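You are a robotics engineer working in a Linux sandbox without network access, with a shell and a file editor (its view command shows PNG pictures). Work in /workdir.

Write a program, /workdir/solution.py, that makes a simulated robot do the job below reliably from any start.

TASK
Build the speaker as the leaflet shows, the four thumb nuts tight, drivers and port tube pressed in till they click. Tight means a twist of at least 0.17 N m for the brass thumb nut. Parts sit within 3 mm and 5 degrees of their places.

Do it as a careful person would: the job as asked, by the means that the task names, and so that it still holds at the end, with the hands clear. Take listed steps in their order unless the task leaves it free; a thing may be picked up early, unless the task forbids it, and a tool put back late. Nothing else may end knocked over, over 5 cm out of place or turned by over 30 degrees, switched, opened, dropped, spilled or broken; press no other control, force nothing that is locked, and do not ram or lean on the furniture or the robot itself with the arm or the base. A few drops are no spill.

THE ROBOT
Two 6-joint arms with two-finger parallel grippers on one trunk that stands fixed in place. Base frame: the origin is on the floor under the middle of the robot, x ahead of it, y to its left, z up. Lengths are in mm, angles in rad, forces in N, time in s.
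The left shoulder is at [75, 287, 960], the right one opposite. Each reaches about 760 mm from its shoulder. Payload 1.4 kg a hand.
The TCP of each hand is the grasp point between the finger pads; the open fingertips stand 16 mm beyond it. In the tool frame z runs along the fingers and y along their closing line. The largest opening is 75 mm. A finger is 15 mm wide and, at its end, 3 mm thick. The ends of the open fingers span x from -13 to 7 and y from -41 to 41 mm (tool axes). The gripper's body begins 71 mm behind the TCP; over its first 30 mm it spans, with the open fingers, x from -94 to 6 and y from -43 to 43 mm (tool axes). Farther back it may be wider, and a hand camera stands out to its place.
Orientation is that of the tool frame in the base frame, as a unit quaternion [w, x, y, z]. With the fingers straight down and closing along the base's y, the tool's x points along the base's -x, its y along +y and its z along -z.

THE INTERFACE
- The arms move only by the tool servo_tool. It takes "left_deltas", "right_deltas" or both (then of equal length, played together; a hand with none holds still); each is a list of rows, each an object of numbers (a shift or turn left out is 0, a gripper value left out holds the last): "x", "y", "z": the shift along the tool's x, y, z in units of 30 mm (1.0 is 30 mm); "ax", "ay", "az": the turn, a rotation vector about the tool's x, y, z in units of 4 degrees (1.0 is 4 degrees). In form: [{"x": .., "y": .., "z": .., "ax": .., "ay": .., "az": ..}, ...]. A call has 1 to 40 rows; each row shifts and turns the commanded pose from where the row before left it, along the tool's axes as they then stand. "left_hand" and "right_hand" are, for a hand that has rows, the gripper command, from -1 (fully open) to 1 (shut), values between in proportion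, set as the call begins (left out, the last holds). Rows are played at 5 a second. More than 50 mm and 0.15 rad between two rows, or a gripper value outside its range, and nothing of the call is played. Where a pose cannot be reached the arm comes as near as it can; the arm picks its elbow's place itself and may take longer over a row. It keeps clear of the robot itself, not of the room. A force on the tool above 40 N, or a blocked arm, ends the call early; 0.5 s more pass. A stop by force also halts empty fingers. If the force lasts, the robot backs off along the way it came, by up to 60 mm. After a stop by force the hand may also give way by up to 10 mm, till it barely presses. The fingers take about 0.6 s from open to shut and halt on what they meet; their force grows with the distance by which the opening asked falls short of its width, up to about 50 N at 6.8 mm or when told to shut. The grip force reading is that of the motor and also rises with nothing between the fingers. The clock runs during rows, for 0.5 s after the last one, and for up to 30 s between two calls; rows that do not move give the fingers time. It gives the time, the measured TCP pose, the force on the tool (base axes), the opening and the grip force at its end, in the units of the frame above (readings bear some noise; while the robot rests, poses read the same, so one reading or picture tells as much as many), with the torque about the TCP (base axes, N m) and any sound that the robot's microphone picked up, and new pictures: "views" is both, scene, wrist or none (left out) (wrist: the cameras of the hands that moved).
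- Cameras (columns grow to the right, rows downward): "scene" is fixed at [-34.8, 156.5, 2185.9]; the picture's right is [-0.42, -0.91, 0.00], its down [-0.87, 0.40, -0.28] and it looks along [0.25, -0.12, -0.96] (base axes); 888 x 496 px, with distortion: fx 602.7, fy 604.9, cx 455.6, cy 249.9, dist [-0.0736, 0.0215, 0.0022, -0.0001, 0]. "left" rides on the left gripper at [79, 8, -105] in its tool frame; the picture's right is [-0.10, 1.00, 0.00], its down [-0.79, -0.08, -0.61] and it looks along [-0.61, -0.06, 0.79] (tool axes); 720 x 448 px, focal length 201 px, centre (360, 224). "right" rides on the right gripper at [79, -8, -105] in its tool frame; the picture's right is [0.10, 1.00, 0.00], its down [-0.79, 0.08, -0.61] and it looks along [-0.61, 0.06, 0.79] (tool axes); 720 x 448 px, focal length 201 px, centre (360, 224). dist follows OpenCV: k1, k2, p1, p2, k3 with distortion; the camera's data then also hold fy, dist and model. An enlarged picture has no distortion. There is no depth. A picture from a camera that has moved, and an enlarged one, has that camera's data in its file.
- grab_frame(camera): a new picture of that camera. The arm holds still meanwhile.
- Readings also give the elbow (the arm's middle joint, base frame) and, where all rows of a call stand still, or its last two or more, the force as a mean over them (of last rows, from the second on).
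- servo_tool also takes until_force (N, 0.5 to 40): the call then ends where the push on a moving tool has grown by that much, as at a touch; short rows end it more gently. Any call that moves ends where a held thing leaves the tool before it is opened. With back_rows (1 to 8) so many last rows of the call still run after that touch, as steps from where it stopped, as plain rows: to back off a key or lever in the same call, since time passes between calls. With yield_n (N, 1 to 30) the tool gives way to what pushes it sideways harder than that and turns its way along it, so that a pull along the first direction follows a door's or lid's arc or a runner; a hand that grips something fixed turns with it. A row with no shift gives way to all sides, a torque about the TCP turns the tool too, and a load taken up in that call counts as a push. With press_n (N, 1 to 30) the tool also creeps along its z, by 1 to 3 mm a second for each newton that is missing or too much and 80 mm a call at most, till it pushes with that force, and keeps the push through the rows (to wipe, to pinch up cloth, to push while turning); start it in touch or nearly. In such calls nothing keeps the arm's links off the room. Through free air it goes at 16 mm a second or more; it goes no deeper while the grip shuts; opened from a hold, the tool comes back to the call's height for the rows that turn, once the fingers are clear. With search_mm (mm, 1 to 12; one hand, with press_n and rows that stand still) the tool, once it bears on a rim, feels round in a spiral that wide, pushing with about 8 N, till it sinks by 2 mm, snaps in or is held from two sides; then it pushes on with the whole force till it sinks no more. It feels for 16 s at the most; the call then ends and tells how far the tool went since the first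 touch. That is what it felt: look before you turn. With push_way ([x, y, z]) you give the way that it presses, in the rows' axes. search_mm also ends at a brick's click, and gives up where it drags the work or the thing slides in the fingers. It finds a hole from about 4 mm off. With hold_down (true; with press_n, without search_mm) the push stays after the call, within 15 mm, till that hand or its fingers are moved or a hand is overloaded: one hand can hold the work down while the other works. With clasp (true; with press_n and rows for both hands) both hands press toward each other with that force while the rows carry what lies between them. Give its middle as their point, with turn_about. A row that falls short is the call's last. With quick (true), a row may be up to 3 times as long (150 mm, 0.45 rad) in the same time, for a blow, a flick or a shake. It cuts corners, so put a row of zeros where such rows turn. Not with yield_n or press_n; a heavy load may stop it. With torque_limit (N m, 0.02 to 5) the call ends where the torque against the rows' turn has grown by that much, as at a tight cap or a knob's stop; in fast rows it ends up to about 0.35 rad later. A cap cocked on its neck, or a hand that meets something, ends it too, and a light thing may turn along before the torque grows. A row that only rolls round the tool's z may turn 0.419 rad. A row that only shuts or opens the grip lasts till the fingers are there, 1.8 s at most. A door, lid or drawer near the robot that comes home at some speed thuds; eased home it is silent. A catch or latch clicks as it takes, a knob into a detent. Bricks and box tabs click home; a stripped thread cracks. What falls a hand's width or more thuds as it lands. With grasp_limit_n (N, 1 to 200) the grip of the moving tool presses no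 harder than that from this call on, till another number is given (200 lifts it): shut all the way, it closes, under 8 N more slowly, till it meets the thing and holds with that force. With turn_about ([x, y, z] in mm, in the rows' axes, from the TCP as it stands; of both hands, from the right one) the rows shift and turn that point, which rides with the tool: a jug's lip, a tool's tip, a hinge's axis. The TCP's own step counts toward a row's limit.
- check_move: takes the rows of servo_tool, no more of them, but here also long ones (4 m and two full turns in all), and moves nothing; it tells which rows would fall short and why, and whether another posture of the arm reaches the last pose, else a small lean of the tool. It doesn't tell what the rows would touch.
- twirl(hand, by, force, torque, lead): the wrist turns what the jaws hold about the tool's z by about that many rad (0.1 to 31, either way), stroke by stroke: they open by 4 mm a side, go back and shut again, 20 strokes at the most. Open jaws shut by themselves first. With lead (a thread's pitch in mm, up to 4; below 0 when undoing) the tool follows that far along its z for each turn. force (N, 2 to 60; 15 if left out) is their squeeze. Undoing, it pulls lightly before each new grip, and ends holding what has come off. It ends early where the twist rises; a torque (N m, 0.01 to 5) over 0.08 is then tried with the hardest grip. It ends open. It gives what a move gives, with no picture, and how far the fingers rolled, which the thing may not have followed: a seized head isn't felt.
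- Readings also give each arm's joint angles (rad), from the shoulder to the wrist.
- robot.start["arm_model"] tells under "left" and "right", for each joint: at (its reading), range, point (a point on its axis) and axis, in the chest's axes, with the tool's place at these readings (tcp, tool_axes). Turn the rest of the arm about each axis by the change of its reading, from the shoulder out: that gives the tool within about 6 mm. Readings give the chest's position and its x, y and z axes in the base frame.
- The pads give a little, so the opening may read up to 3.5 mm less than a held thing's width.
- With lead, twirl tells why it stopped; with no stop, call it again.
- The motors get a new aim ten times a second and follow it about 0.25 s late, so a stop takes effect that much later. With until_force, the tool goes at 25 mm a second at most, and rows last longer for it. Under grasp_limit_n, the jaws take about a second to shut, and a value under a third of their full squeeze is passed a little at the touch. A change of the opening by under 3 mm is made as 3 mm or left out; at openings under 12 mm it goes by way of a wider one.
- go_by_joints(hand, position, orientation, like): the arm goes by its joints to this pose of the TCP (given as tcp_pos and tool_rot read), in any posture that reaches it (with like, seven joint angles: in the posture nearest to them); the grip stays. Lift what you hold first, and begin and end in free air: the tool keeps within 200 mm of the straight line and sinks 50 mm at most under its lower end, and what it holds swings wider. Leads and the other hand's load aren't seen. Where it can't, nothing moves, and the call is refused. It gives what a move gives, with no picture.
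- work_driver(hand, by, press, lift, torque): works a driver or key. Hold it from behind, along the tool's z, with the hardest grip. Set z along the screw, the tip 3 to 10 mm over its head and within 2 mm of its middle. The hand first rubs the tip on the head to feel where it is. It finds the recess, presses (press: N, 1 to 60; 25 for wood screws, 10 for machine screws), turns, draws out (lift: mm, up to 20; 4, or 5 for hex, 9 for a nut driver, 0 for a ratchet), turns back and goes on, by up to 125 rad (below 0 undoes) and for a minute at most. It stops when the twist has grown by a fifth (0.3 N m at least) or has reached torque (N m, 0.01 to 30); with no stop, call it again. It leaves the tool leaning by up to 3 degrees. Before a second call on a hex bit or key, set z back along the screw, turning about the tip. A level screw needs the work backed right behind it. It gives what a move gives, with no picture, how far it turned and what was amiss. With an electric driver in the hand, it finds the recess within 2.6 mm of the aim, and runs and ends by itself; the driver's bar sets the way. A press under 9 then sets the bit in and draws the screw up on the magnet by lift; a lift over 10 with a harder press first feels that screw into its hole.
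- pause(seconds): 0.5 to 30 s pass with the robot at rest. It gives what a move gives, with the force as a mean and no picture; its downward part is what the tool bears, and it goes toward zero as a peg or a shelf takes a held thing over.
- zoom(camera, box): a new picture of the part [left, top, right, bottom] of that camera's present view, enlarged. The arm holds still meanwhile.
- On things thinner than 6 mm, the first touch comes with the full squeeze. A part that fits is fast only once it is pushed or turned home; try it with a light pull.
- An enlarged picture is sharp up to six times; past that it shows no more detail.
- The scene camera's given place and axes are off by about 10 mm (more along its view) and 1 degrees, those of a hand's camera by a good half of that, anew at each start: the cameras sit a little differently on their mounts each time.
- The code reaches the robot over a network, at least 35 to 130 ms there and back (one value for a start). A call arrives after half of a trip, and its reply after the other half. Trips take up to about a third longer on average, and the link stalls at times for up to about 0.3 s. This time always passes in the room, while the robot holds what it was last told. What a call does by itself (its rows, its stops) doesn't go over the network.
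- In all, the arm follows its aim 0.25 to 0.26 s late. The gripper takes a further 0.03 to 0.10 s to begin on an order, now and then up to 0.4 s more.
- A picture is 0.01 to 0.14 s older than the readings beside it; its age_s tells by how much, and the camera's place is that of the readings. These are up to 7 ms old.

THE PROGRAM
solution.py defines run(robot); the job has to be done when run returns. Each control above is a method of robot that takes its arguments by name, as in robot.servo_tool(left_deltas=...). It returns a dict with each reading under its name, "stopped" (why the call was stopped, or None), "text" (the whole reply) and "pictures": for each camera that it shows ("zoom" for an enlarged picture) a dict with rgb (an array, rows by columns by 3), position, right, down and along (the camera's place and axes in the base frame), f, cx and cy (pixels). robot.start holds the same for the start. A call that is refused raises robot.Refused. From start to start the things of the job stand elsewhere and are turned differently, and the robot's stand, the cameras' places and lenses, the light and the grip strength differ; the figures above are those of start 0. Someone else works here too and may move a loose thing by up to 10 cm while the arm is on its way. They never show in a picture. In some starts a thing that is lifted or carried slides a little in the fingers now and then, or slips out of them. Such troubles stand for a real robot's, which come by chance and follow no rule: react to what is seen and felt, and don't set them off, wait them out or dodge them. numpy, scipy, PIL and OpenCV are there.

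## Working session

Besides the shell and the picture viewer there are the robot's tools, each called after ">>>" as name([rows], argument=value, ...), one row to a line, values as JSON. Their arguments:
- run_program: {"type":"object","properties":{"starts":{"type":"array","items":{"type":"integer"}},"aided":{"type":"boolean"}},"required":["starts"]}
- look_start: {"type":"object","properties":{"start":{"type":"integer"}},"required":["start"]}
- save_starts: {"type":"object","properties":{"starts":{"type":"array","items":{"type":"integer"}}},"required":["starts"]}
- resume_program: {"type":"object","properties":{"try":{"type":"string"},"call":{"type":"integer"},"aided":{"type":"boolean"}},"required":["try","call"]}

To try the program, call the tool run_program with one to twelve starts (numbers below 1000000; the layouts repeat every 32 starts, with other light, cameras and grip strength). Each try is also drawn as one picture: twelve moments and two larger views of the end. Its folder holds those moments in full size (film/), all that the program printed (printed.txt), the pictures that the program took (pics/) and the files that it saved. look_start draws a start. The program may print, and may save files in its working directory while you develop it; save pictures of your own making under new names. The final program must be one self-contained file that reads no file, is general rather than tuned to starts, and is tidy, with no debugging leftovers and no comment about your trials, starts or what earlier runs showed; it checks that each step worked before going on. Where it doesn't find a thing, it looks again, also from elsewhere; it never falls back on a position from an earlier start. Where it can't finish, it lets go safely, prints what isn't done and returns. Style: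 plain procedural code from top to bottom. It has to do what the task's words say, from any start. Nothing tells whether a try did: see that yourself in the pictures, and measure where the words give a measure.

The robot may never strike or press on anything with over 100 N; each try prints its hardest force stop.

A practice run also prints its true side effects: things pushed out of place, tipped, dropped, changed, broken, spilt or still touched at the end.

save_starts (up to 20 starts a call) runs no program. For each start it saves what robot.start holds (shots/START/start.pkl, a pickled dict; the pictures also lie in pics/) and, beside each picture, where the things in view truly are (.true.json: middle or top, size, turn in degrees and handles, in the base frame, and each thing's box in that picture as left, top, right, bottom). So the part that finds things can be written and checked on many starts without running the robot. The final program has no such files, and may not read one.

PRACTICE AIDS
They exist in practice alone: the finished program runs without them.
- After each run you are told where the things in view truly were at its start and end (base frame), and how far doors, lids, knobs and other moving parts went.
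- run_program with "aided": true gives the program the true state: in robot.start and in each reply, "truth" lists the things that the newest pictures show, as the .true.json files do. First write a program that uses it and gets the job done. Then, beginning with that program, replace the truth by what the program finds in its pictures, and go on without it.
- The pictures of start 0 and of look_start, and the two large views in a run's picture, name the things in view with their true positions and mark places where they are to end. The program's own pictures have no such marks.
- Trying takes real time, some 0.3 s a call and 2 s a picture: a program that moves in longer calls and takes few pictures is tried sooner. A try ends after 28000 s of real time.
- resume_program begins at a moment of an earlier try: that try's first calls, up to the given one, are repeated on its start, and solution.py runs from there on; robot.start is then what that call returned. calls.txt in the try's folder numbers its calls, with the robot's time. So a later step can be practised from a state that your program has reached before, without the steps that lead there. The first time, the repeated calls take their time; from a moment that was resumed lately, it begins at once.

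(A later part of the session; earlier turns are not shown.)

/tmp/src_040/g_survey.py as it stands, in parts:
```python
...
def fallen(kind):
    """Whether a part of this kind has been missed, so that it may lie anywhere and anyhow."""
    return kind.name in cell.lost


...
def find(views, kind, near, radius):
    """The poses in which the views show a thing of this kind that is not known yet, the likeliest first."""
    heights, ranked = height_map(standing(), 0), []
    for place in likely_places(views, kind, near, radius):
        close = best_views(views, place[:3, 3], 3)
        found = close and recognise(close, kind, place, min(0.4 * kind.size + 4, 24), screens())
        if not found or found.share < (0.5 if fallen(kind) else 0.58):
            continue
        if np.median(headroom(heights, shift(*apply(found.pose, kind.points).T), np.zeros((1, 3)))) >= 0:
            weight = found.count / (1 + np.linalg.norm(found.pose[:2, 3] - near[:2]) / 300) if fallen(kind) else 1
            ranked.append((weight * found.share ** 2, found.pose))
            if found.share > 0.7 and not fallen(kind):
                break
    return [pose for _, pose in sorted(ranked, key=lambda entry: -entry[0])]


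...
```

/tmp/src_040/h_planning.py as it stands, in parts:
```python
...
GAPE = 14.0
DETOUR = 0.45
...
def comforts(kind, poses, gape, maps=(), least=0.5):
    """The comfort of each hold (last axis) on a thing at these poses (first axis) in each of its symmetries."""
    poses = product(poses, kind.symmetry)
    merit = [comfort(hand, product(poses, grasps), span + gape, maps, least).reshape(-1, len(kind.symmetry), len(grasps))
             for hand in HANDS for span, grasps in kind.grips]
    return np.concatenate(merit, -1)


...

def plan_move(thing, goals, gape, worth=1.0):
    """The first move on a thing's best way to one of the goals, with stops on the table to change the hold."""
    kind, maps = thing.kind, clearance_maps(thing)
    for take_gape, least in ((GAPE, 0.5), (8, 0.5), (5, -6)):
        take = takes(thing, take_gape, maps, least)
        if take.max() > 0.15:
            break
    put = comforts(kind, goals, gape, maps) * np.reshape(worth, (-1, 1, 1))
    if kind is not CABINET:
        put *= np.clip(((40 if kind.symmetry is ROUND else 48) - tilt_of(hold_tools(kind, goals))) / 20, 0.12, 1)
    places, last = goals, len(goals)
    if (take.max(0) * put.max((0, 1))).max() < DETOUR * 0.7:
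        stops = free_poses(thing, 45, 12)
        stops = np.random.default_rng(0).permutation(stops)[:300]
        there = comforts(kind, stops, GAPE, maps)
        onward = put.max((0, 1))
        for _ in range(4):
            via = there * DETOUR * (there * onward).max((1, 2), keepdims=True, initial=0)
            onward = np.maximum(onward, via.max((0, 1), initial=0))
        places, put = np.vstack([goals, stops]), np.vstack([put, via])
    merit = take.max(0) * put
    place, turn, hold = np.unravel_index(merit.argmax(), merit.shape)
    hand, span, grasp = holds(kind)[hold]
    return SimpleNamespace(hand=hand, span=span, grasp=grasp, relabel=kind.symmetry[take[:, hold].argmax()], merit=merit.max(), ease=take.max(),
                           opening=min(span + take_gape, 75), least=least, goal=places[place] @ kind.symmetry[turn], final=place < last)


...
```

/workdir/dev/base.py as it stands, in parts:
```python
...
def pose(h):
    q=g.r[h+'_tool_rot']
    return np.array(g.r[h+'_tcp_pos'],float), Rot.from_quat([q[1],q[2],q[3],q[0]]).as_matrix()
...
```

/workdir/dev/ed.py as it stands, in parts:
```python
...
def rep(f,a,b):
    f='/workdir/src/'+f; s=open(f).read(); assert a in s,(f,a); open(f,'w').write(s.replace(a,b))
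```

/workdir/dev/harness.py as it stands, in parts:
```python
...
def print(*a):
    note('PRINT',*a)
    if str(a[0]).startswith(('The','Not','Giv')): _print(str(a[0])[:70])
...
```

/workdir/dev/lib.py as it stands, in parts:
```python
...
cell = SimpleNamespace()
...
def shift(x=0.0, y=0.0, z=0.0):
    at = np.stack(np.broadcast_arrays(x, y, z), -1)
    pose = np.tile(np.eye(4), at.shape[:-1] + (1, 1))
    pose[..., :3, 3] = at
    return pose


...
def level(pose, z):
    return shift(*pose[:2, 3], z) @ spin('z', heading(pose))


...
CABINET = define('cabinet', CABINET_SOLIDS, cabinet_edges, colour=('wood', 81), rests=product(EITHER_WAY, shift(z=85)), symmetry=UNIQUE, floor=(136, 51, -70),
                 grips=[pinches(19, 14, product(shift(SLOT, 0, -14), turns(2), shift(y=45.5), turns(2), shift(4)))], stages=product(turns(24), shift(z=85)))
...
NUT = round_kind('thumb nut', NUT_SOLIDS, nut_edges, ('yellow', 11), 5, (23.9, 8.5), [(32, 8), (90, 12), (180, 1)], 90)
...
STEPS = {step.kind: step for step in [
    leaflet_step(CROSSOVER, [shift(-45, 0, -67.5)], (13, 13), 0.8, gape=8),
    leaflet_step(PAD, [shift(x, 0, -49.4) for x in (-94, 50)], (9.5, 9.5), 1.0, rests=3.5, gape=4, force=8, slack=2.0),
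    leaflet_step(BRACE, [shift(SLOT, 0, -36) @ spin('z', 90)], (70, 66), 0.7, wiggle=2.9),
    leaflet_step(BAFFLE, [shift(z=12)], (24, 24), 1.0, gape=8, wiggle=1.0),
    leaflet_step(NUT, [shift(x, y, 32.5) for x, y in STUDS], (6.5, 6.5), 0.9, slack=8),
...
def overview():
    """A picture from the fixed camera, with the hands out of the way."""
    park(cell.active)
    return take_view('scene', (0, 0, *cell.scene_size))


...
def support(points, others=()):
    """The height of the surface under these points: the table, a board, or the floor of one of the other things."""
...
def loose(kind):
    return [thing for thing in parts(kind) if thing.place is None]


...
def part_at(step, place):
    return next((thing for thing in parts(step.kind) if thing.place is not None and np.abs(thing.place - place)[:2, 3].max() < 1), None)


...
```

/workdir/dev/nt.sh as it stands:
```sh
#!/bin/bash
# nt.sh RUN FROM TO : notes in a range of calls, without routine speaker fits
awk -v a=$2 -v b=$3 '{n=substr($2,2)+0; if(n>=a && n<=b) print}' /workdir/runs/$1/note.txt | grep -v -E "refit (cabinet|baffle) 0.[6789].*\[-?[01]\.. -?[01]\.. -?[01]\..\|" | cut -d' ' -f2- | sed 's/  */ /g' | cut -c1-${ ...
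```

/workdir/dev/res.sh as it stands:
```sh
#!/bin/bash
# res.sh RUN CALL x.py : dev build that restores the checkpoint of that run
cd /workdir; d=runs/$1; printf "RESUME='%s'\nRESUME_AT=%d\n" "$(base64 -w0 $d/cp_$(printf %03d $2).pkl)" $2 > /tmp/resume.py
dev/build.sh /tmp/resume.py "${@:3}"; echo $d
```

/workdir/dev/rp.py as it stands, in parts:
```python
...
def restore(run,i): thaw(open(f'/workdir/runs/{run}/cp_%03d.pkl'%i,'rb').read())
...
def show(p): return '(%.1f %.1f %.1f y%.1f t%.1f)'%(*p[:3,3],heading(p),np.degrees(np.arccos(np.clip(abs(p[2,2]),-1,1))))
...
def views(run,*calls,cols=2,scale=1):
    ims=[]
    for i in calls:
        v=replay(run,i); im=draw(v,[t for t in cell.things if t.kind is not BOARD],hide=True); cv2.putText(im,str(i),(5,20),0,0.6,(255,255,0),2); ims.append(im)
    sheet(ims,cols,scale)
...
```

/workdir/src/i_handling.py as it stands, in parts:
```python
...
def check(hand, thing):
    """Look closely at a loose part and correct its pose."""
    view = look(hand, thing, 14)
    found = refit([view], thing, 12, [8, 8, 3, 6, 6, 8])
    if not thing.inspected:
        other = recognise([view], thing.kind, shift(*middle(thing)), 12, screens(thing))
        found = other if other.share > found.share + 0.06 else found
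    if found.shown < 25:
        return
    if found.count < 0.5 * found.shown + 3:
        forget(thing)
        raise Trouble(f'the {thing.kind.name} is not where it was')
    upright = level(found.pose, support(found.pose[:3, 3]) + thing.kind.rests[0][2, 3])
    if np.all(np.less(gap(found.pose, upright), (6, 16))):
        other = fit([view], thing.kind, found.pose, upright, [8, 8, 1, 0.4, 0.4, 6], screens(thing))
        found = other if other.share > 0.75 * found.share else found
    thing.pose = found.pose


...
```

```bash
cd /workdir/dev && cat > t1.py <<'E'
from ed import *
rep('g_survey.py',"found.share < (0.5 if fallen(kind) else 0.58):","found.share < (0.42 if kind is CABINET else 0.5 if fallen(kind) else 0.58):")
E
python3 t1.py; cd ..; dev/build.sh dev/x0.py; cd dev; python3 sv.py 041_start157 040_start125 041_start153 041_start136; cd ..; dev/nt.sh 041_start136 300 420 200 | grep -v -E "  off|PECK"
```

```text
041_start157 missing [] 
040_start125 missing [] 
041_start153 missing [] 
041_start136 missing [] 
#301 off [-0.5 1.4 13.7|0.4 0.2 0.0] F [ 1. -0. 1.] w 21.5
#302 off [-0.1 -0.2 11.2|-0.1 0.3 0.0] F [-2. -0. -1.] w 21.5
#303 off [-4.9 0.0 5.4|0.4 0.3 0.0] F [-1. 1. 5.] w 21.5
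#304 FELT [0.0 0.4 -0.5|0.0 0.0 0.0]
#305 off [-0.6 -1.2 8.9|-0.1 -0.2 0.3] F [ 1. -0. -0.] w 21.5
#306 off [0.2 -0.5 9.3|-0.1 -0.1 -0.2] F [1. 0. 0.] w 21.5
#307 off [-2.1 -0.7 6.2|0.2 -0.0 -0.2] F [ 1. -0. 3.] w 21.5
#309 off [-0.6 0.5 10.6|0.3 -0.1 -0.1] F [ 1. -0. 1.] w 21.5
#310 off [0.3 0.9 6.3|0.3 0.1 -0.1] F [1. 0. 4.] w 21.5
#312 off [0.6 0.3 9.5|-0.3 -0.0 0.0] F [ 1. -1. -0.] w 21.5
#313 off [0.7 -1.0 6.4|0.0 0.1 -0.1] F [ 2. -1. 4.] w 21.5
#315 off [0.7 -0.1 10.0|-0.2 -0.0 0.0] F [ 1. -1. 0.] w 21.5
#316 off [-0.2 -1.0 6.5|0.3 -0.0 0.1] F [ 2. -2. 3.] w 21.5
#318 refit thumb nut 0.61 n35 [0.1 -0.1 -0.1|-0.1 0.1 0.0]
#321 off [1.3 1.6 13.3|0.0 -0.1 0.0] F [-0. -1. 1.] w 21.5
#322 off [0.2 -1.3 8.7|-0.3 0.1 0.0] F [ 2. -1. 1.] w 21.5
#323 off [-5.0 0.7 5.9|0.3 0.2 -0.1] F [ 2. -2. 5.] w 21.5
#324 FELT [-0.0 -0.0 0.0|0.0 0.0 0.0]
#325 off [-0.9 -0.9 10.0|0.1 0.1 0.0] F [ 1. -0. 1.] w 21.5
#326 off [-0.0 0.3 11.1|0.1 -0.1 -0.1] F [1. 0. 0.] w 21.5
#327 off [2.3 0.7 2.0|0.7 0.0 -0.1] F [ 2. -0. -0.] w 21.5
#328 off [1.2 0.9 0.2|0.6 -0.1 -0.1] F [ 1. -0. 2.] w 21.5
#328 let go F [ 0.7 -0.2 1.6] T [-0.04 0.06 0. ] w 21.5 g 51.0 
#333 refit thumb nut 0.83 n74 [0.5 -2.1 -0.0|-0.0 0.0 -0.2]
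#333 refit thumb nut 0.84 n74 [0.5 -2.2 -0.1|-0.3 0.4 -1.1]
#333 CHECKPOINT fill thumb nut real 625 cpu 34
#335 TAKE thumb nut (578.1 -246.9 760.2 y3.1 t2.5) right span 23.9 (574.1 -245.1 766.4 y152.4 t20.9) merit 0.60 final (352.2 8.6 857.5 y45.0 t0.0)
#338 refit port tube 0.52 n79 [-13.3 8.7 -0.4|0.2 -0.1 0.7]
#339 refit thumb nut 0.85 n77 [-2.5 3.1 2.3|-2.6 -1.3 1.1]
#342 taken F [-0.1 0.2 -1.1] T [-0.01 -0.06 -0.02] w 21.5 g 51.4 
#344 refit baffle 0.72 n175 [-4.1 -4.1 0.6|-0.1 0.5 -0.1]
#345 refit thumb nut 0.65 n40 [-1.0 -0.8 -2.7|0.9 -1.0 -0.0]
#348 off [-0.5 -0.3 12.2|-0.1 0.4 0.2] F [ 0. -0. -0.] w 21.2
#349 off [-1.0 -4.6 4.9|0.0 0.3 0.1] F [-0. 1. 5.] w 21.2
#350 FELT [-0.9 0.2 -1.0|0.0 0.0 0.0]
#351 off [-1.2 -0.7 11.7|0.1 0.1 0.1] F [-0. 0. 0.] w 21.2
#352 off [0.5 -1.1 8.9|0.1 -0.2 0.1] F [-0. -2. -0.] w 21.2
#353 off [1.3 -0.1 10.4|-0.1 -0.2 0.1] F [ 0. 0. -0.] w 21.2
#354 off [-0.0 0.1 11.1|-0.1 -0.0 0.1] F [ 1. 0. -0.] w 21.2
#355 off [-0.1 0.3 1.6|0.0 -0.0 0.0] F [0. 0. 0.] w 21.2
#356 off [-0.3 0.5 0.1|0.1 0.1 0.1] F [ 0. -0. 3.] w 21.2
#356 let go F [ 0.4 -0.2 3. ] T [-0.15 0.12 -0.04] w 21.2 g 51.0 
#361 refit thumb nut 0.79 n72 [0.5 -0.3 -0.1|-0.0 -0.0 -0.0]
#361 refit thumb nut 0.81 n73 [1.1 0.4 -1.1|0.3 -0.9 -1.3]
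#361 CHECKPOINT fill thumb nut real 670 cpu 35
#363 TAKE thumb nut (637.6 -290.0 763.1 y2.3 t1.5) right span 23.9 (630.5 -290.3 767.8 y-178.0 t36.0) merit 0.17 stop (302.5 -89.5 756.5 y-45.0 t20.0)
#365 refit thumb nut 0.85 n80 [-2.8 2.4 -0.7|-0.0 0.2 -0.8]
#366 refit thumb nut 0.85 n78 [0.7 0.2 -0.6|0.2 -1.6 -0.3]
#369 taken F [ 0.1 0.7 -1.3] T [ 0.02 -0.03 0. ] w 22.6 g 51.3 
#369 SET DOWN (302.5 -89.5 756.5 y-45.0 t20.0)
#371 refit thumb nut 0.81 n57 [0.0 0.3 -0.9|0.5 -0.0 -0.1]
#373 let go F [-1.5 -2.1 2.6] T [ 0.04 0.06 -0.02] w 22.6 g 50.8 
#377 CHECKPOINT fill thumb nut real 700 cpu 37
#379 TAKE thumb nut (301.2 -85.6 755.9 y-40.4 t0.8) left span 23.9 (300.9 -81.0 762.0 y94.6 t23.3) merit 0.61 final (543.0 177.5 857.5 y-15.3 t0.0)
#382 refit thumb nut 0.86 n80 [0.5 4.1 -0.4|0.1 0.0 0.0]
#383 refit thumb nut 0.84 n78 [0.1 1.2 1.0|-0.4 0.7 -0.3]
#386 taken F [ 0.2 -0.1 -1.8] T [-0.07 0.01 0. ] w 22.9 g 50.5 
#387 STOP servo_tool stopped in row 5 (left hand): the held thing left the tool; the commanded pose is now the measured one
#387 PRINT stopped in row 5 (left hand): the held thing left the tool; the commanded pose is now the measured one; trying again
#387 GET CLEAR F [-1.3 2.3 -1.5] T [-0.02 -0.01 0.01] w 0.0 g 35.4 
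#387 FORGET thumb nut (339.2 -62.4 875.9 y-78.4 t0.7)
#388 HEARD thud, thud
#390 LOOK AGAIN
#391 CHECKPOINT fill thumb nut real 725 cpu 38
#393 CHANGED thumb nut ['(278.0 584.0 747.5 y0.0 t0.0)', '(282.0 -76.0 747.5 y0.0 t0.0)'] TRUE ['437 -37 850 y160 t0', '495 217 850 y170 t0', '300 5 7 y146 t180', '369 4 850 y-113 t0'] cab ['470 97 79
#393 INSPECT thumb nut (278.0 584.0 747.5 y0.0 t0.0)
#399 refit thumb nut 0.10 n9 [-0.5 -2.6 -1.2|0.1 -0.1 -0.0]
#399 refit thumb nut 0.08 n7 [4.5 3.5 0.2|-0.0 -0.1 0.0]
#399 refit thumb nut 0.10 n9 [0.7 0.2 -0.4|0.0 0.1 -0.0]
#399 refit thumb nut 0.32 n34 [-1.1 -5.3 -1.7|0.1 0.2 0.2]
#399 inspected False (278.0 584.0 747.5 y0.0 t0.0) up 1.00 TRUE ['437 -37 850 y160 t0', '495 217 850 y170 t0', '300 5 7 y146 t180', '369 4 850 y-113 t0']
#399 INSPECT thumb nut (282.0 -76.0 747.5 y0.0 t0.0)
#407 refit thumb nut 0.09 n7 [-7.1 2.7 2.7|0.1 0.2 0.0]
#407 refit thumb nut 0.15 n14 [-7.7 0.2 1.1|0.0 -0.1 -0.2]
#407 refit thumb nut 0.18 n16 [4.1 -3.5 -2.5|0.0 0.2 -0.0]
#407 refit thumb nut 0.25 n22 [0.0 -0.1 0.1|-0.1 0.0 0.1]
#407 inspected False (282.0 -76.0 747.5 y0.0 t0.0) up 1.00 TRUE ['437 -37 850 y160 t0', '495 217 850 y170 t0', '300 5 7 y146 t180', '369 4 850 y-113 t0']
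#407 INSPECT thumb nut (339.2 -62.3 747.5 y0.0 t0.0)
#413 refit thumb nut 0.09 n8 [-0.9 -0.1 0.4|-0.0 0.0 -0.0]
#413 refit thumb nut 0.08 n3 [-2.8 -1.0 -0.3|-0.0 0.1 0.0]
#413 refit thumb nut 0.17 n9 [-4.5 0.1 2.4|0.0 -0.1 0.0]
#413 refit thumb nut 0.34 n18 [0.1 0.0 -0.0|-0.2 0.0 -0.1]
#413 inspected False (339.2 -62.3 747.5 y-78.4 t0.0) up 1.00 TRUE ['437 -37 850 y160 t0', '495 217 850 y170 t0', '300 5 7 y146 t180', '369 4 850 y-113 t0']
#413 LOOK ROUND right 30
```

```bash
cd /workdir && grep -n "CHECKPOINT\|PRINT" runs/041_start157/note.txt | sed -n 1,16p | cut -c1-150; cat > dev/xov.py <<'E'

_dev_resume=dev_resume
def dev_resume(robot):
    _dev_resume(robot); cell.overview=overview()
E
dev/res.sh 041_start153 338 dev/xov.py; cat dev/build.sh
```

```text
3:73 #30 PRINT the cabinet was not found; looking again
23:171 #58 CHECKPOINT cabinet real 148 cpu 21
30:206 #74 CHECKPOINT cabinet real 174 cpu 23
31:212 #76 CHECKPOINT fill crossover real 179 cpu 24
45:252 #98 CHECKPOINT fill damping pad real 217 cpu 25
60:289 #118 CHECKPOINT fill damping pad real 249 cpu 26
75:325 #138 CHECKPOINT fill window brace real 272 cpu 27
91:365 #159 CHECKPOINT fill baffle real 303 cpu 28
96:386 #168 PRINT stopped in row 5 (left hand): the held thing left the tool; the commanded pose is now the measured one; trying again
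100:389 #172 CHECKPOINT fill baffle real 318 cpu 28
115:434 #188 PRINT no way was found to bring a baffle to its place; trying again
118:437 #191 CHECKPOINT fill baffle real 351 cpu 35
127:463 #201 PRINT no way was found to bring a baffle to its place; trying again
130:466 #204 CHECKPOINT fill baffle real 371 cpu 39
139:493 #214 PRINT no way was found to bring a baffle to its place; trying again
142:496 #217 CHECKPOINT fill baffle real 397 cpu 44
runs/041_start153
#!/bin/bash
# build.sh [x.py] : with an argument, a dev build (harness + experiment); without, the final program
cd /workdir; cat src/[a-z]_*.py > dev/lib.py
if [ -n "$1" ]; then cat dev/lib.py dev/harness.py "$@" > solution.py; else cp dev/lib.py solution.py; fi
python3 -m py_compile solution.py
```

>>> resume_program(try="runs/041_start153", call=338, aided=true)

```text
start 153: the program ran to its end; ended at 713 s after 10 calls; force stops 0; side effects: none; picture: runs/042_start153/film.png
truly, at the start (base frame, mm): speaker cabinet middle [492.0, -14.0, 794.0], turned -96.0 degrees; crossover middle [515.0, 216.0, 766.0], turned 121.0 degrees; window brace middle [515.0, 383.0, 782.0], turned -91.0 degrees; damping pad middle [426.0, 396.0, 768.0], turned 104.0 degrees; damping pad middle [448.0, 244.0, 768.0], turned 0.0 degrees; speaker baffle middle [632.0, 296.0, 768.0], turned -91.0 degrees; woofer middle [635.0, -282.0, 768.0], turned -90.0 degrees; woofer middle [572.0, -420.0, 768.0], turned -177.0 degrees; tweeter middle [483.0, -307.0, 761.0], turned 176.0 degrees; port tube middle [509.0, -415.0, 765.0], turned 10.0 degrees; brass thumb nut middle [719.0, -288.0, 747.0], turned 18.0 degrees; brass thumb nut middle [709.0, -174.0, 747.0], turned 24.0 degrees; brass thumb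 nut middle [404.0, -324.0, 755.0], turned -1.0 degrees; brass thumb nut middle [414.0, -398.0, 755.0], turned -64.0 degrees; cabinet parts board middle [544.0, 297.0, 753.0], turned -91.0 degrees; driver parts board middle [545.0, -362.0, 746.0], turned -90.0 degrees
truly, at the end (base frame, mm): speaker cabinet middle [407.0, 15.0, 794.0], turned -91.0 degrees; crossover middle [407.0, 52.0, 769.0], turned -91.0 degrees; window brace middle [407.0, 9.0, 789.0], turned 179.0 degrees; damping pad middle [405.0, -44.0, 775.0], turned 89.0 degrees; damping pad middle [409.0, 102.0, 775.0], turned -91.0 degrees; speaker baffle middle [407.0, 8.0, 831.0], turned -91.0 degrees; woofer middle [635.0, -282.0, 768.0], turned -90.0 degrees; woofer middle [572.0, -420.0, 768.0], turned -177.0 degrees; tweeter middle [483.0, -307.0, 761.0], turned 176.0 degrees; port tube middle [513.0, -433.0, 765.0], turned -70.0 degrees; brass thumb nut middle [719.0, -288.0, 747.0], turned 18.0 degrees; brass thumb nut middle [709.0, -174.0, 747.0], turned 24.0 degrees; brass thumb nut middle [444.0, -118.0, 850.0], turned 8.0 degrees; brass thumb nut middle [369.0, 132.0, 850.0], turned -62.0 degrees
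Giving up: a crossover was not found
Not done: thumb nut, thumb nut, thumb nut, thumb nut, woofer, woofer, 
JUDGE ['thumb nut [ 0.3 -0.7  6. ] y0 t0', 'thumb nut [-0.3 -0.   6. ] y0 t0', 'thumb nut [ 0.3 79.3  6. ] y0 t0', 'thumb nut [ -0.3 -80.    6. ] y0 t0', 'woofer [367.  233.1 -57. ] y0 t0', 'woofer [253.  233.1 -57. ] y0 t0', 'tweeter [337.6  81.7 -71. ] y0 t0', 'port tube [345.7 113.9 -53.5] y0 t84']
t 713 real 476 from 03:34
```

```bash
cd /workdir && cat > dev/xov.py <<'E'

_dev_resume=dev_resume
def dev_resume(robot):
    _dev_resume(robot); cell.overview=overview()
_fill=fill
def fill(step,place): return part_at(step,place) is not None or _fill(step,place)
def bring_cabinet(): return True
E
dev/res.sh 041_start153 338 dev/xov.py
```

```text
runs/041_start153
```

>>> resume_program(try="runs/041_start153", call=338, aided=true)

```text
start 153: the program ran to its end; ended at 1978 s after 540 calls; force stops 0; side effects: none; picture: runs/043_start153/film.png
truly, at the start (base frame, mm): speaker cabinet middle [492.0, -14.0, 794.0], turned -96.0 degrees; crossover middle [515.0, 216.0, 766.0], turned 121.0 degrees; window brace middle [515.0, 383.0, 782.0], turned -91.0 degrees; damping pad middle [426.0, 396.0, 768.0], turned 104.0 degrees; damping pad middle [448.0, 244.0, 768.0], turned 0.0 degrees; speaker baffle middle [632.0, 296.0, 768.0], turned -91.0 degrees; woofer middle [635.0, -282.0, 768.0], turned -90.0 degrees; woofer middle [572.0, -420.0, 768.0], turned -177.0 degrees; tweeter middle [483.0, -307.0, 761.0], turned 176.0 degrees; port tube middle [509.0, -415.0, 765.0], turned 10.0 degrees; brass thumb nut middle [719.0, -288.0, 747.0], turned 18.0 degrees; brass thumb nut middle [709.0, -174.0, 747.0], turned 24.0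 degrees; brass thumb nut middle [404.0, -324.0, 755.0], turned -1.0 degrees; brass thumb nut middle [414.0, -398.0, 755.0], turned -64.0 degrees; cabinet parts board middle [544.0, 297.0, 753.0], turned -91.0 degrees; driver parts board middle [545.0, -362.0, 746.0], turned -90.0 degrees
truly, at the end (base frame, mm): speaker cabinet middle [407.0, 16.0, 794.0], turned -91.0 degrees; speaker baffle middle [408.0, 9.0, 831.0], turned -91.0 degrees; woofer middle [409.0, 92.0, 826.0], turned -53.0 degrees; woofer middle [407.0, -22.0, 826.0], turned -119.0 degrees; tweeter middle [408.0, 35.0, 833.0], turned -91.0 degrees; port tube middle [406.0, -83.0, 819.0], turned -68.0 degrees; brass thumb nut middle [364.0, -115.0, 844.0], turned 116.0 degrees; brass thumb nut middle [450.0, 131.0, 844.0], turned 142.0 degrees; brass thumb nut middle [444.0, -117.0, 844.0], turned -34.0 degrees; brass thumb nut middle [370.0, 133.0, 844.0], turned -101.0 degrees
The speaker is built.
JUDGE ['window brace [99. 99. 99.] y0 t0', 'woofer [-2.   0.7  1. ] y0 t0', 'woofer [-2.   0.7  1. ] y0 t0', 'tweeter [-2.   0.8  1. ] y0 t0']
t 1978 real 1162 from 03:43
```

```bash
cd /workdir && dev/nt.sh 043_start153 0 9999 170 | grep -E "CHECKPOINT|PRINT|FORGET|TAKE|LOOK|INSPECT|inspected|CHANGED|REPLAN|SET DOWN|HEARD|taken" | sed -n 1,70p | sed 's/TRUE.*//' ; dev/res.sh 041_start157 172 dev/xov.py
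```

```text
#340 CHECKPOINT fill thumb nut real 5 cpu 1
#342 INSPECT thumb nut (720.0 -276.2 746.1 y0.0 t0.0)
#348 inspected True (716.4 -272.7 746.6 y5.2 t0.2) up 1.00 
#348 TAKE thumb nut (716.4 -272.7 754.1 y5.2 t0.2) right span 23.9 (708.0 -273.4 757.6 y-174.7 t44.8) merit 0.08 stop (418.2 -271.9 764.5 y90.0 t20.0)
#351 FORGET thumb nut (716.4 -272.7 754.1 y5.2 t0.2)
#351 PRINT the thumb nut is not where it was; trying again
#353 LOOK AGAIN
#354 CHECKPOINT fill thumb nut real 33 cpu 8
#356 CHANGED thumb nut [] 
#356 INSPECT thumb nut (716.4 -272.7 747.5 y0.0 t0.0)
#362 inspected True (716.7 -272.4 746.4 y-166.0 t0.0) up 1.00 
#364 TAKE thumb nut (716.7 -272.4 753.9 y-166.0 t0.0) right span 23.9 (708.2 -272.3 757.3 y179.1 t45.0) merit 0.12 stop (418.2 -271.9 764.5 y90.0 t20.0)
#367 FORGET thumb nut (716.7 -272.4 753.9 y-166.0 t0.0)
#367 PRINT the thumb nut is not where it was; trying again
#369 LOOK AGAIN
#370 CHECKPOINT fill thumb nut real 69 cpu 16
#372 CHANGED thumb nut [] 
#372 INSPECT thumb nut (716.7 -272.4 747.5 y0.0 t0.0)
#378 inspected True (716.8 -272.4 746.0 y-166.0 t0.3) up 1.00 
#380 TAKE thumb nut (716.8 -272.4 753.5 y-166.0 t0.3) right span 23.9 (708.3 -272.3 757.0 y179.2 t44.8) merit 0.03 stop (418.2 -271.9 764.5 y90.0 t20.0)
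#383 FORGET thumb nut (716.8 -272.4 753.5 y-166.0 t0.3)
#383 PRINT the thumb nut is not where it was; trying again
#385 LOOK AGAIN
#386 CHECKPOINT fill thumb nut real 103 cpu 23
#388 CHANGED thumb nut [] 
#388 INSPECT thumb nut (716.8 -272.4 747.5 y0.0 t0.0)
#394 inspected True (716.7 -272.4 746.1 y137.0 t0.4) up 1.00 
#396 TAKE thumb nut (716.8 -272.4 753.6 y137.0 t0.4) right span 23.9 (708.3 -272.7 757.1 y-177.7 t44.8) merit 0.08 stop (418.2 -271.9 764.5 y90.0 t20.0)
#402 taken F [-3.3 0.1 -0.2] T [-0.02 -0.01 0. ] w 21.1 g 56.9 
#402 SET DOWN (418.2 -271.9 764.5 y90.0 t20.0)
#410 CHECKPOINT fill thumb nut real 143 cpu 32
#412 INSPECT thumb nut (416.1 -277.8 756.7 y0.0 t0.0)
#418 inspected True (412.9 -275.7 754.3 y136.0 t0.2) up 1.00 
#418 TAKE thumb nut (412.9 -275.7 761.8 y136.0 t0.2) right span 23.9 (411.4 -275.3 768.7 y166.0 t7.3) merit 0.98 final (359.1 -110.0 857.5 y29.9 t0.0)
#424 taken F [-0.2 -0.1 -0.7] T [-0.01 0.02 -0.03] w 22.4 g 57.0 
#444 CHECKPOINT fill thumb nut real 192 cpu 36
#446 TAKE thumb nut (707.5 -159.7 752.3 y3.5 t0.6) right span 23.922722530830583 (693.7 -163.3 759.0 y-165.0 t45.0) merit 1.00 stop (553.3 -273.6 763.1 y-26.5 t0.6)
#452 taken F [-7.2 -1.8 -0.1] T [-0.04 -0.12 0.05] w 21.1 g 56.3 
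#452 SET DOWN (553.3 -273.6 763.1 y-26.5 t0.6)
#460 CHECKPOINT fill thumb nut real 224 cpu 40
#462 INSPECT thumb nut (553.8 -275.4 753.4 y0.0 t0.0)
#468 inspected True (557.7 -274.8 755.7 y-71.6 t0.5) up 1.00 
#468 TAKE thumb nut (557.7 -274.7 763.2 y-71.6 t0.5) right span 23.9 (556.8 -271.7 769.8 y-71.5 t15.4) merit 0.09 stop (371.5 -183.6 756.5 y-15.9 t20.0)
#474 taken F [-0.2 -0.3 -0.7] T [-0.03 -0.03 -0.02] w 21.9 g 57.4 
#474 SET DOWN (371.5 -183.6 756.5 y-15.9 t20.0)
#482 CHECKPOINT fill thumb nut real 265 cpu 45
#484 INSPECT thumb nut (377.8 -182.7 748.2 y0.0 t0.0)
#490 inspected True (375.0 -184.3 745.9 y170.9 t0.4) up 1.00 
#490 TAKE thumb nut (375.0 -184.3 753.4 y170.9 t0.4) right span 23.9 (376.3 -185.3 760.3 y140.9 t7.9) merit 0.10 stop (371.5 -183.6 756.5 y-15.9 t20.0)
#496 taken F [ 0.7 0.3 -1.9] T [ 0. -0.02 0.01] w 22.4 g 56.6 
#496 SET DOWN (371.5 -183.6 756.5 y-15.9 t20.0)
#504 CHECKPOINT fill thumb nut real 299 cpu 49
#506 INSPECT thumb nut (377.3 -182.6 747.9 y0.0 t0.0)
#512 inspected True (374.7 -183.9 746.2 y170.4 t0.4) up 1.00 
#512 TAKE thumb nut (374.8 -183.9 753.7 y170.4 t0.4) right span 23.9 (375.7 -185.2 760.6 y125.3 t7.8) merit 0.10 stop (371.5 -183.6 756.5 y-15.9 t20.0)
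#518 taken F [-0.8 0.1 -0.7] T [ 0. -0.03 -0.01] w 22.8 g 57.3 
#518 SET DOWN (371.5 -183.6 756.5 y-15.9 t20.0)
#526 CHECKPOINT fill thumb nut real 332 cpu 52
#528 INSPECT thumb nut (375.0 -181.6 748.4 y0.0 t0.0)
#534 inspected True (373.4 -183.1 745.9 y-59.6 t0.5) up 1.00 
#534 TAKE thumb nut (373.5 -183.2 753.4 y-59.6 t0.5) left span 23.9 (369.0 -183.2 759.5 y0.4 t22.0) merit 0.14 final (439.0 135.8 857.5 y75.0 t0.0)
#542 taken F [ 1.8 -4.9 -2.4] T [-0.05 0.01 0. ] w 21.2 g 57.0 
#563 CHECKPOINT tighten real 416 cpu 56
#601 CHECKPOINT tighten real 564 cpu 56
#638 CHECKPOINT tighten real 652 cpu 57
#679 CHECKPOINT tighten real 786 cpu 57
#716 CHECKPOINT fill woofer real 898 cpu 58
#718 TAKE woofer (634.7 -268.8 786.6 y7.0 t1.4) right span 58.0 (628.9 -269.6 794.2 y-173.1 t28.7) merit 0.22 final (400.8 95.0 849.0 y45.3 t0.0)
#725 taken F [ 9.1 0.4 -1.1] T [0.01 0.04 0.05] w 56.4 g 57.0 
#741 CHECKPOINT press woofer real 936 cpu 59
runs/041_start157
```

```bash
cd /workdir && dev/nt.sh 043_start153 348 402 170 | grep -E "refit thumb|TAKE|FORGET" | sed 's/TRUE.*//'; cat src/a_geometry.py | sed -n 1,109p | grep -A8 "def level"; cd dev; cat > t1.py <<'E'
from rp import *
views('043_start153',351,367,383,399,cols=2,scale=0.9)
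E
python3 t1.py
```

```text
#348 refit thumb nut 0.52 n40 [-3.9 3.6 0.4|-0.2 -0.8 0.1]
#348 refit thumb nut 0.79 n61 [0.7 -0.3 0.2|-0.4 0.0 -0.2]
#348 refit thumb nut 0.78 n59 [-0.4 2.8 -0.3|-0.5 0.0 -0.1]
#348 refit thumb nut 0.78 n59 [-0.1 0.0 0.1|-0.2 0.3 -0.0]
#348 TAKE thumb nut (716.4 -272.7 754.1 y5.2 t0.2) right span 23.9 (708.0 -273.4 757.6 y-174.7 t44.8) merit 0.08 stop (418.2 -271.9 764.5 y90.0 t20.0)
#350 refit thumb nut 0.86 n83 [3.6 0.3 -0.0|0.0 -0.1 0.2]
#350 refit thumb nut 0.42 n21 [0.0 -1.7 -0.0|0.1 -0.0 -0.0]
#351 refit thumb nut 0.37 n21 [0.7 -1.8 0.0|0.1 1.7 -0.2]
#351 FORGET thumb nut (716.4 -272.7 754.1 y5.2 t0.2)
#362 refit thumb nut 0.78 n60 [0.0 0.3 -0.9|-0.1 0.3 0.1]
#362 refit thumb nut 0.77 n60 [1.0 1.1 0.2|-0.1 -0.0 -0.0]
#362 refit thumb nut 0.75 n59 [0.2 2.0 -0.3|-0.5 -0.2 -0.1]
#362 refit thumb nut 0.79 n61 [0.6 -0.1 -0.4|-0.2 0.8 0.0]
#364 TAKE thumb nut (716.7 -272.4 753.9 y-166.0 t0.0) right span 23.9 (708.2 -272.3 757.3 y179.1 t45.0) merit 0.12 stop (418.2 -271.9 764.5 y90.0 t20.0)
#367 refit thumb nut 0.37 n16 [0.6 -0.6 0.1|0.2 2.1 0.1]
#367 FORGET thumb nut (716.7 -272.4 753.9 y-166.0 t0.0)
#378 refit thumb nut 0.70 n66 [0.1 -2.1 -0.9|0.4 0.3 -0.0]
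#378 refit thumb nut 0.70 n64 [1.3 -2.3 -0.4|0.3 0.9 -0.0]
#378 refit thumb nut 0.69 n65 [1.8 -0.2 -0.8|-0.4 -0.0 -0.0]
#378 refit thumb nut 0.69 n64 [0.7 0.4 -0.6|-0.3 0.3 -0.1]
#380 TAKE thumb nut (716.8 -272.4 753.5 y-166.0 t0.3) right span 23.9 (708.3 -272.3 757.0 y179.2 t44.8) merit 0.03 stop (418.2 -271.9 764.5 y90.0 t20.0)
#382 refit thumb nut 0.42 n20 [2.8 -0.2 0.1|-0.0 -0.0 0.0]
#383 refit thumb nut 0.42 n17 [0.1 0.2 0.5|-2.5 0.1 0.4]
#383 FORGET thumb nut (716.8 -272.4 753.5 y-166.0 t0.3)
#394 refit thumb nut 0.70 n66 [-0.2 -2.8 -0.8|0.2 0.2 -0.1]
#394 refit thumb nut 0.69 n65 [0.4 -2.8 0.1|0.5 0.1 -0.2]
#394 refit thumb nut 0.70 n64 [0.9 -1.7 0.3|0.1 -0.1 -0.3]
#394 refit thumb nut 0.69 n64 [0.3 0.2 -0.3|-0.2 0.3 -0.2]
#396 TAKE thumb nut (716.8 -272.4 753.6 y137.0 t0.4) right span 23.9 (708.3 -272.7 757.1 y-177.7 t44.8) merit 0.08 stop (418.2 -271.9 764.5 y90.0 t20.0)
#399 refit thumb nut 0.15 n4 [0.4 -0.8 0.1|0.0 -0.3 -0.1]
def level(pose, z):
    return shift(*pose[:2, 3], z) @ spin('z', heading(pose))


def product(*families):
    """Every product of one pose from each family."""
    poses = np.eye(4)[None]
    for family in families:
        poses = (poses[:, None] @ np.reshape(family, (-1, 4, 4))).reshape(-1, 4, 4)
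```

View /workdir/dev/a.png

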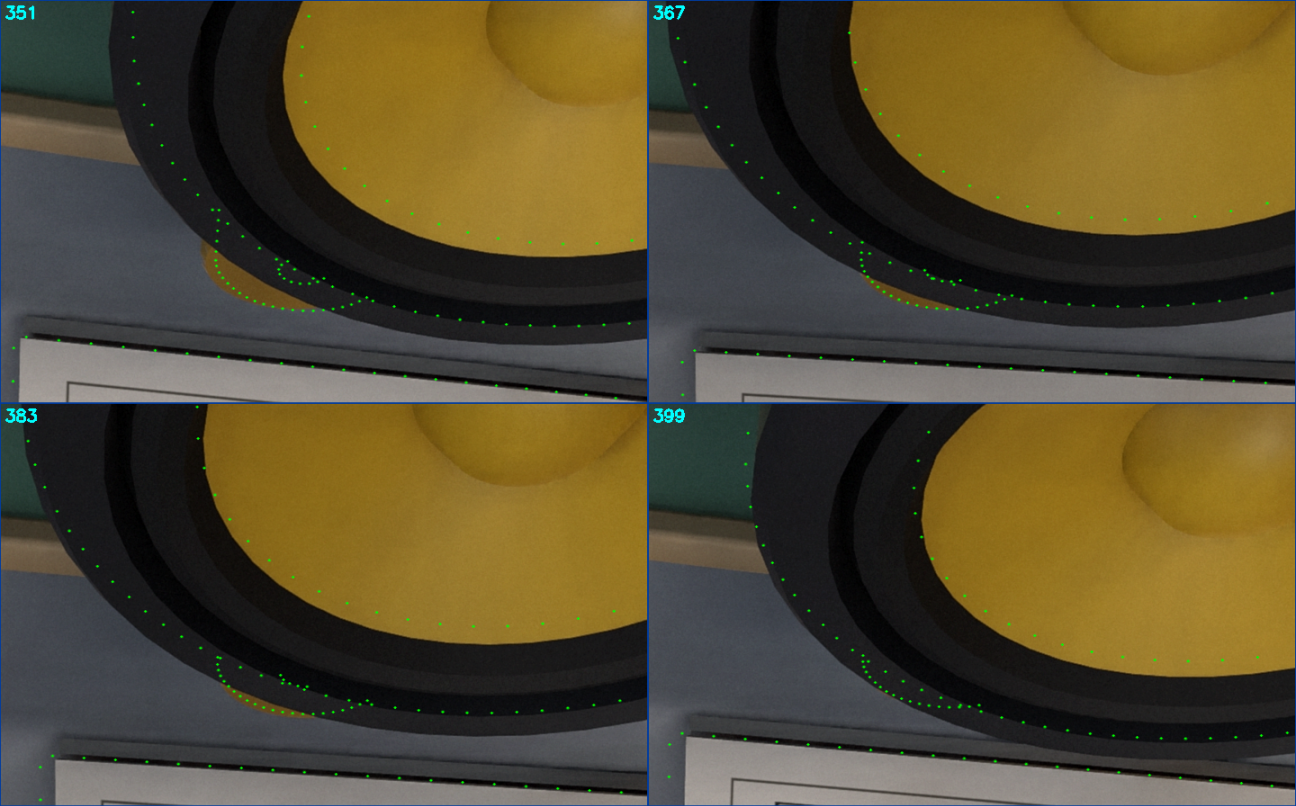

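```bash
cd /workdir/dev && cat > t1.py <<'E'
from ed import *
rep('i_handling.py',"""    if found.shown < 25:
        return
    if found.count < 0.5 * found.shown + 3:
""","""    there = found.count > 0.5 * found.shown + 3
    if found.shown < (25 if there else 50):
        return
    if not there:
""")
rep('h_planning.py',"""        there = comforts(kind, stops, GAPE, maps)
        onward = put.max((0, 1))
        for _ in range(4):
            via = there * DETOUR * (there * onward).max((1, 2), keepdims=True, initial=0)
""","""        there, again = (comforts(kind, poses, GAPE, maps) for poses in (stops, [at_rest(kind, stop) for stop in stops]))
        onward = put.max((0, 1))
        for _ in range(4):
            via = there * DETOUR * (again * onward).max((1, 2), keepdims=True, initial=0)
""")
rep('h_planning.py',"""def plan_move(""","""def at_rest(kind, pose):
    \"\"\"A part that is let go leaning a little tips upright.\"\"\"
    return level(pose, support(pose[:3, 3]) + kind.rests[0][2, 3]) if 0.9 < pose[2, 2] < 0.99 else pose


def plan_move(""")
E
python3 t1.py; cd ..; dev/build.sh dev/x0.py; cd dev; cat > t2.py <<'E'
from rp import *
import time
for cp in (340,444,460,482,504,526):
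    restore('043_start153',cp)
    step=STEPS[NUT]
    place=[p for p in step.places if not part_at(step,p)][0]
    goal = cell.cabinet.pose @ shift(z=step.rests) @ place
    for thing in loose(NUT):
        thing.pose=at_rest(NUT,thing.pose)
        t=time.time(); p=plan_move(thing,goal[None],step.gape)
        print(cp,show(thing.pose),'->',show(goal),p.hand,'merit %.2f ease %.2f'%(p.merit,p.ease),p.final,show(p.goal),'%.1f'%(time.time()-t))
E
python3 t2.py
```

```text
340 (703.9 -160.0 752.4 y3.3 t0.7) -> (359.1 -110.0 857.5 y-90.1 t0.0) right merit 0.06 ease 0.16 False (419.4 -364.8 764.5 y-45.0 t20.0) 2.0
340 (720.9 -276.3 753.5 y8.9 t7.0) -> (359.1 -110.0 857.5 y-90.1 t0.0) right merit 0.06 ease 0.18 False (419.4 -364.8 764.5 y-45.0 t20.0) 2.0
444 (707.5 -159.7 752.3 y3.5 t0.6) -> (439.0 135.8 857.5 y-90.0 t0.0) left merit 0.00 ease 0.00 True (439.0 135.8 857.5 y-90.0 t0.0) 2.0
460 (554.0 -275.4 760.9 y-71.6 t1.0) -> (439.0 135.8 857.5 y-90.0 t0.0) right merit 0.06 ease 0.92 True (439.0 135.8 857.5 y45.0 t0.0) 2.0
482 (377.6 -182.7 755.7 y170.1 t1.4) -> (439.0 135.8 857.5 y-90.0 t0.0) left merit 0.12 ease 0.99 True (439.0 135.8 857.5 y-135.0 t0.0) 2.1
504 (377.2 -182.6 755.3 y169.4 t1.3) -> (439.0 135.8 857.5 y-90.0 t0.0) left merit 0.13 ease 0.99 True (439.0 135.8 857.5 y-135.0 t0.0) 2.0
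526 (375.1 -181.8 755.9 y-63.0 t1.7) -> (439.0 135.8 857.5 y-90.0 t0.0) left merit 0.07 ease 0.99 False (554.9 131.4 756.5 y-31.6 t20.0) 2.0
```

```bash
cd /workdir && dev/res.sh 041_start157 172 dev/xov.py
```

```text
runs/041_start157
```

>>> resume_program(try="runs/041_start157", call=172, aided=true)

```text
start 157: the program ran to its end; ended at 1954 s after 695 calls; force stops 0; side effects: none; picture: runs/044_start157/film.png
truly, at the start (base frame, mm): speaker cabinet middle [470.0, 117.0, 794.0], turned 86.0 degrees; crossover middle [357.0, 308.0, 766.0], turned 92.0 degrees; window brace middle [357.0, 529.0, 782.0], turned -91.0 degrees; damping pad middle [271.0, 538.0, 768.0], turned 135.0 degrees; damping pad middle [273.0, 339.0, 768.0], turned 0.0 degrees; speaker baffle middle [474.0, 443.0, 768.0], turned -91.0 degrees; woofer middle [338.0, -18.0, 760.0], turned 136.0 degrees; woofer middle [414.0, -314.0, 768.0], turned -74.0 degrees; tweeter middle [359.0, -157.0, 761.0], turned 136.0 degrees; port tube middle [506.0, -180.0, 765.0], turned 151.0 degrees; brass thumb nut middle [480.0, -51.0, 751.0], turned 178.0 degrees; brass thumb nut middle [419.0, -128.0, 755.0], turned -122.0 degrees; brass thumb nut middle [252.0, -188.0, 755.0], turned 152.0 degrees; brass thumb nut middle [330.0, -319.0, 755.0], turned -79.0 degrees; driver parts board middle [395.0, -212.0, 746.0], turned -90.0 degrees; cabinet parts board middle [386.0, 444.0, 753.0], turned -91.0 degrees
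truly, at the end (base frame, mm): speaker cabinet middle [374.0, 154.0, 794.0], turned -135.0 degrees; crossover middle [400.0, 180.0, 769.0], turned -135.0 degrees; window brace middle [370.0, 149.0, 789.0], turned 135.0 degrees; damping pad middle [333.0, 112.0, 775.0], turned 45.0 degrees; damping pad middle [436.0, 214.0, 775.0], turned -135.0 degrees; speaker baffle middle [369.0, 149.0, 831.0], turned -135.0 degrees; woofer middle [428.0, 208.0, 826.0], turned 74.0 degrees; woofer middle [347.0, 127.0, 826.0], turned 138.0 degrees; tweeter middle [387.0, 167.0, 833.0], turned -29.0 degrees; port tube middle [304.0, 84.0, 819.0], turned 46.0 degrees; brass thumb nut middle [428.0, 264.0, 844.0], turned 75.0 degrees; brass thumb nut middle [309.0, 33.0, 844.0], turned -177.0 degrees; brass thumb nut middle [252.0, 90.0, 844.0], turned -133.0 degrees; brass thumb nut middle [485.0, 208.0, 844.0], turned 113.0 degrees; cabinet parts board middle [386.0, 444.0, 753.0], turned -91.0 degrees; driver parts board middle [395.0, -212.0, 746.0], turned -90.0 degrees
The speaker is built.
JUDGE ['woofer [-2.4  0.   1. ] y0 t0']
t 1953 real 1574 from 04:05
```

```bash
cd /workdir && python3 dev/sumry.py 044 | cut -c1-900; dev/nt.sh 044_start157 0 9999 150 | grep -E "PRINT|FORGET|TAKE|inspected" | sed 's/TRUE.*//' | sed -n 1,50p; dev/build.sh dev/x0.py; cp -r src /tmp/src_044
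```

```text
044_start157:C+ BAl.. NUr (#211 lost WO)~C--+ NUl> NUr.... NUl.. NUr.5 NUr> NUl.. T T T T WOr>+ WOl.P+ WOr.24 <#701 woofer does not go in> L+ WOr...P TWr> TWl.P TUr> TUr> TUl.P <#866 The speaker is built.> 1954s
#182 inspected True (476.7 425.1 769.6 y-94.3 t0.9) up 1.00 
#184 TAKE baffle (476.8 425.1 775.6 y-94.3 t0.9) left span 17 (471.2 426.1 779.7 y176.2 t27.7) merit 0.63 final (377.2 134.7 837.0 y-136.4 t0.0)
#208 TAKE thumb nut (416.4 -141.9 766.5 y3.9 t1.6) right span 23.9 (415.5 -142.9 773.4 y-131.1 t5.9) merit 0.97 final (314.2 20.1 857.5 y58.7 t0.0)
#211 FORGET woofer (339.8 -28.8 777.4 y1.1 t3.5)
#220 inspected False (214.0 616.0 760.5 y0.0 t0.0) up 1.00 
#226 inspected False (214.0 464.0 760.5 y0.0 t0.0) up 1.00 
#233 inspected True (328.4 -24.6 761.4 y102.9 t69.0) up 0.36 
#236 TAKE thumb nut (476.3 -61.4 751.4 y144.4 t88.6) left span 23.9 (476.7 -58.1 759.9 y89.8 t43.7) merit 0.21 stop (274.1 213.4 756.5 y90.0 t20.0)
#254 TAKE thumb nut (419.1 -137.2 765.1 y8.8 t1.6) right span 23.9 (418.3 -138.4 772.1 y-126.2 t5.9) merit 0.97 final (314.2 20.1 857.5 y58.7 t0.0)
#286 TAKE thumb nut (276.3 221.5 746.8 y84.7 t3.9) left span 23.9 (276.7 222.6 753.8 y-110.4 t3.6) merit 0.93 final (436.8 247.4 857.5 y-106.0 t0.0)
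#312 TAKE thumb nut (248.0 -195.2 764.1 y-3.6 t1.3) right span 23.9 (247.4 -193.9 771.0 y116.4 t6.5) merit 0.94 final (260.5 77.4 857.5 y58.8 t0.0)
#349 TAKE thumb nut (315.6 -333.5 762.6 y2.2 t5.5) right span 23.9 (316.4 -333.0 769.6 y-147.7 t2.0) merit 0.37 stop (409.1 35.1 755.0 y-60.0 t0.0)
#365 TAKE thumb nut (414.0 38.9 753.5 y-65.4 t2.4) left span 23.9 (414.3 37.6 760.4 y99.5 t5.3) merit 0.75 final (491.7 191.2 857.5 y-121.3 t0.0)
#539 TAKE woofer (316.8 -9.3 768.7 y102.9 t69.0) right span 58.0 (317.7 -13.6 779.4 y124.8 t10.6) merit 0.16 stop (355.6 -220.2 778.3 y-60.0 t69.0)
#562 inspected True (366.4 -236.7 770.0 y120.4 t68.5) up 0.37 
#562 TAKE woofer (356.8 -220.3 777.5 y120.4 t68.5) left span 58.0 (353.8 -215.2 784.8 y120.4 t46.0) merit 0.45 final (437.8 192.1 849.0 y-122.0 t0.0)
#599 inspected True (400.5 -327.3 767.7 y-175.1 t0.6) up 1.00 
#599 TAKE woofer (400.7 -327.4 788.2 y-175.1 t0.6) right span 58.0 (400.2 -330.4 796.8 y79.7 t15.0) merit 0.70 final (353.8 114.8 849.0 y-62.2 t0.0)
#701 PRINT the woofer does not go in; trying again
#720 inspected True (403.3 -327.3 767.2 y-141.2 t0.3) up 1.00 
#720 TAKE woofer (403.4 -327.3 787.7 y-141.2 t0.3) right span 58.0 (403.8 -324.2 796.3 y-96.1 t15.0) merit 0.70 final (352.6 116.4 849.0 y-62.1 t0.0)
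#758 TAKE tweeter (352.6 -169.3 774.6 y8.8 t1.3) right span 42.0 (352.6 -169.5 783.6 y-81.2 t1.3) merit 0.41 stop (409.1 -9.9 767.0 y-45.0 t0.0)
#775 TAKE tweeter (410.2 -6.8 766.4 y-43.7 t0.4) left span 42.0 (408.9 -7.6 775.4 y-148.7 t7.4) merit 0.93 final (396.0 153.9 849.0 y12.7 t0.0)
#803 TAKE port tube (524.9 -214.1 766.7 y-47.1 t83.7) right span 37.8 (519.3 -210.3 777.9 y148.7 t13.9) merit 0.07 stop (332.4 -168.0 767.6 y-60.0 t85
#820 TAKE port tube (332.1 -166.8 767.9 y-72.3 t84.6) right span 37.8 (334.1 -169.9 776.7 y119.4 t39.6) merit 0.18 stop (274.1 -9.9 794.0 y90.0 t0.0)
#836 TAKE port tube (273.4 -5.0 795.2 y103.0 t0.5) left span 37.8 (274.3 -3.7 803.1 y58.1 t7.9) merit 0.97 final (309.4 74.4 849.0 y-2.3 t0.0)
#866 PRINT The speaker is built.
```

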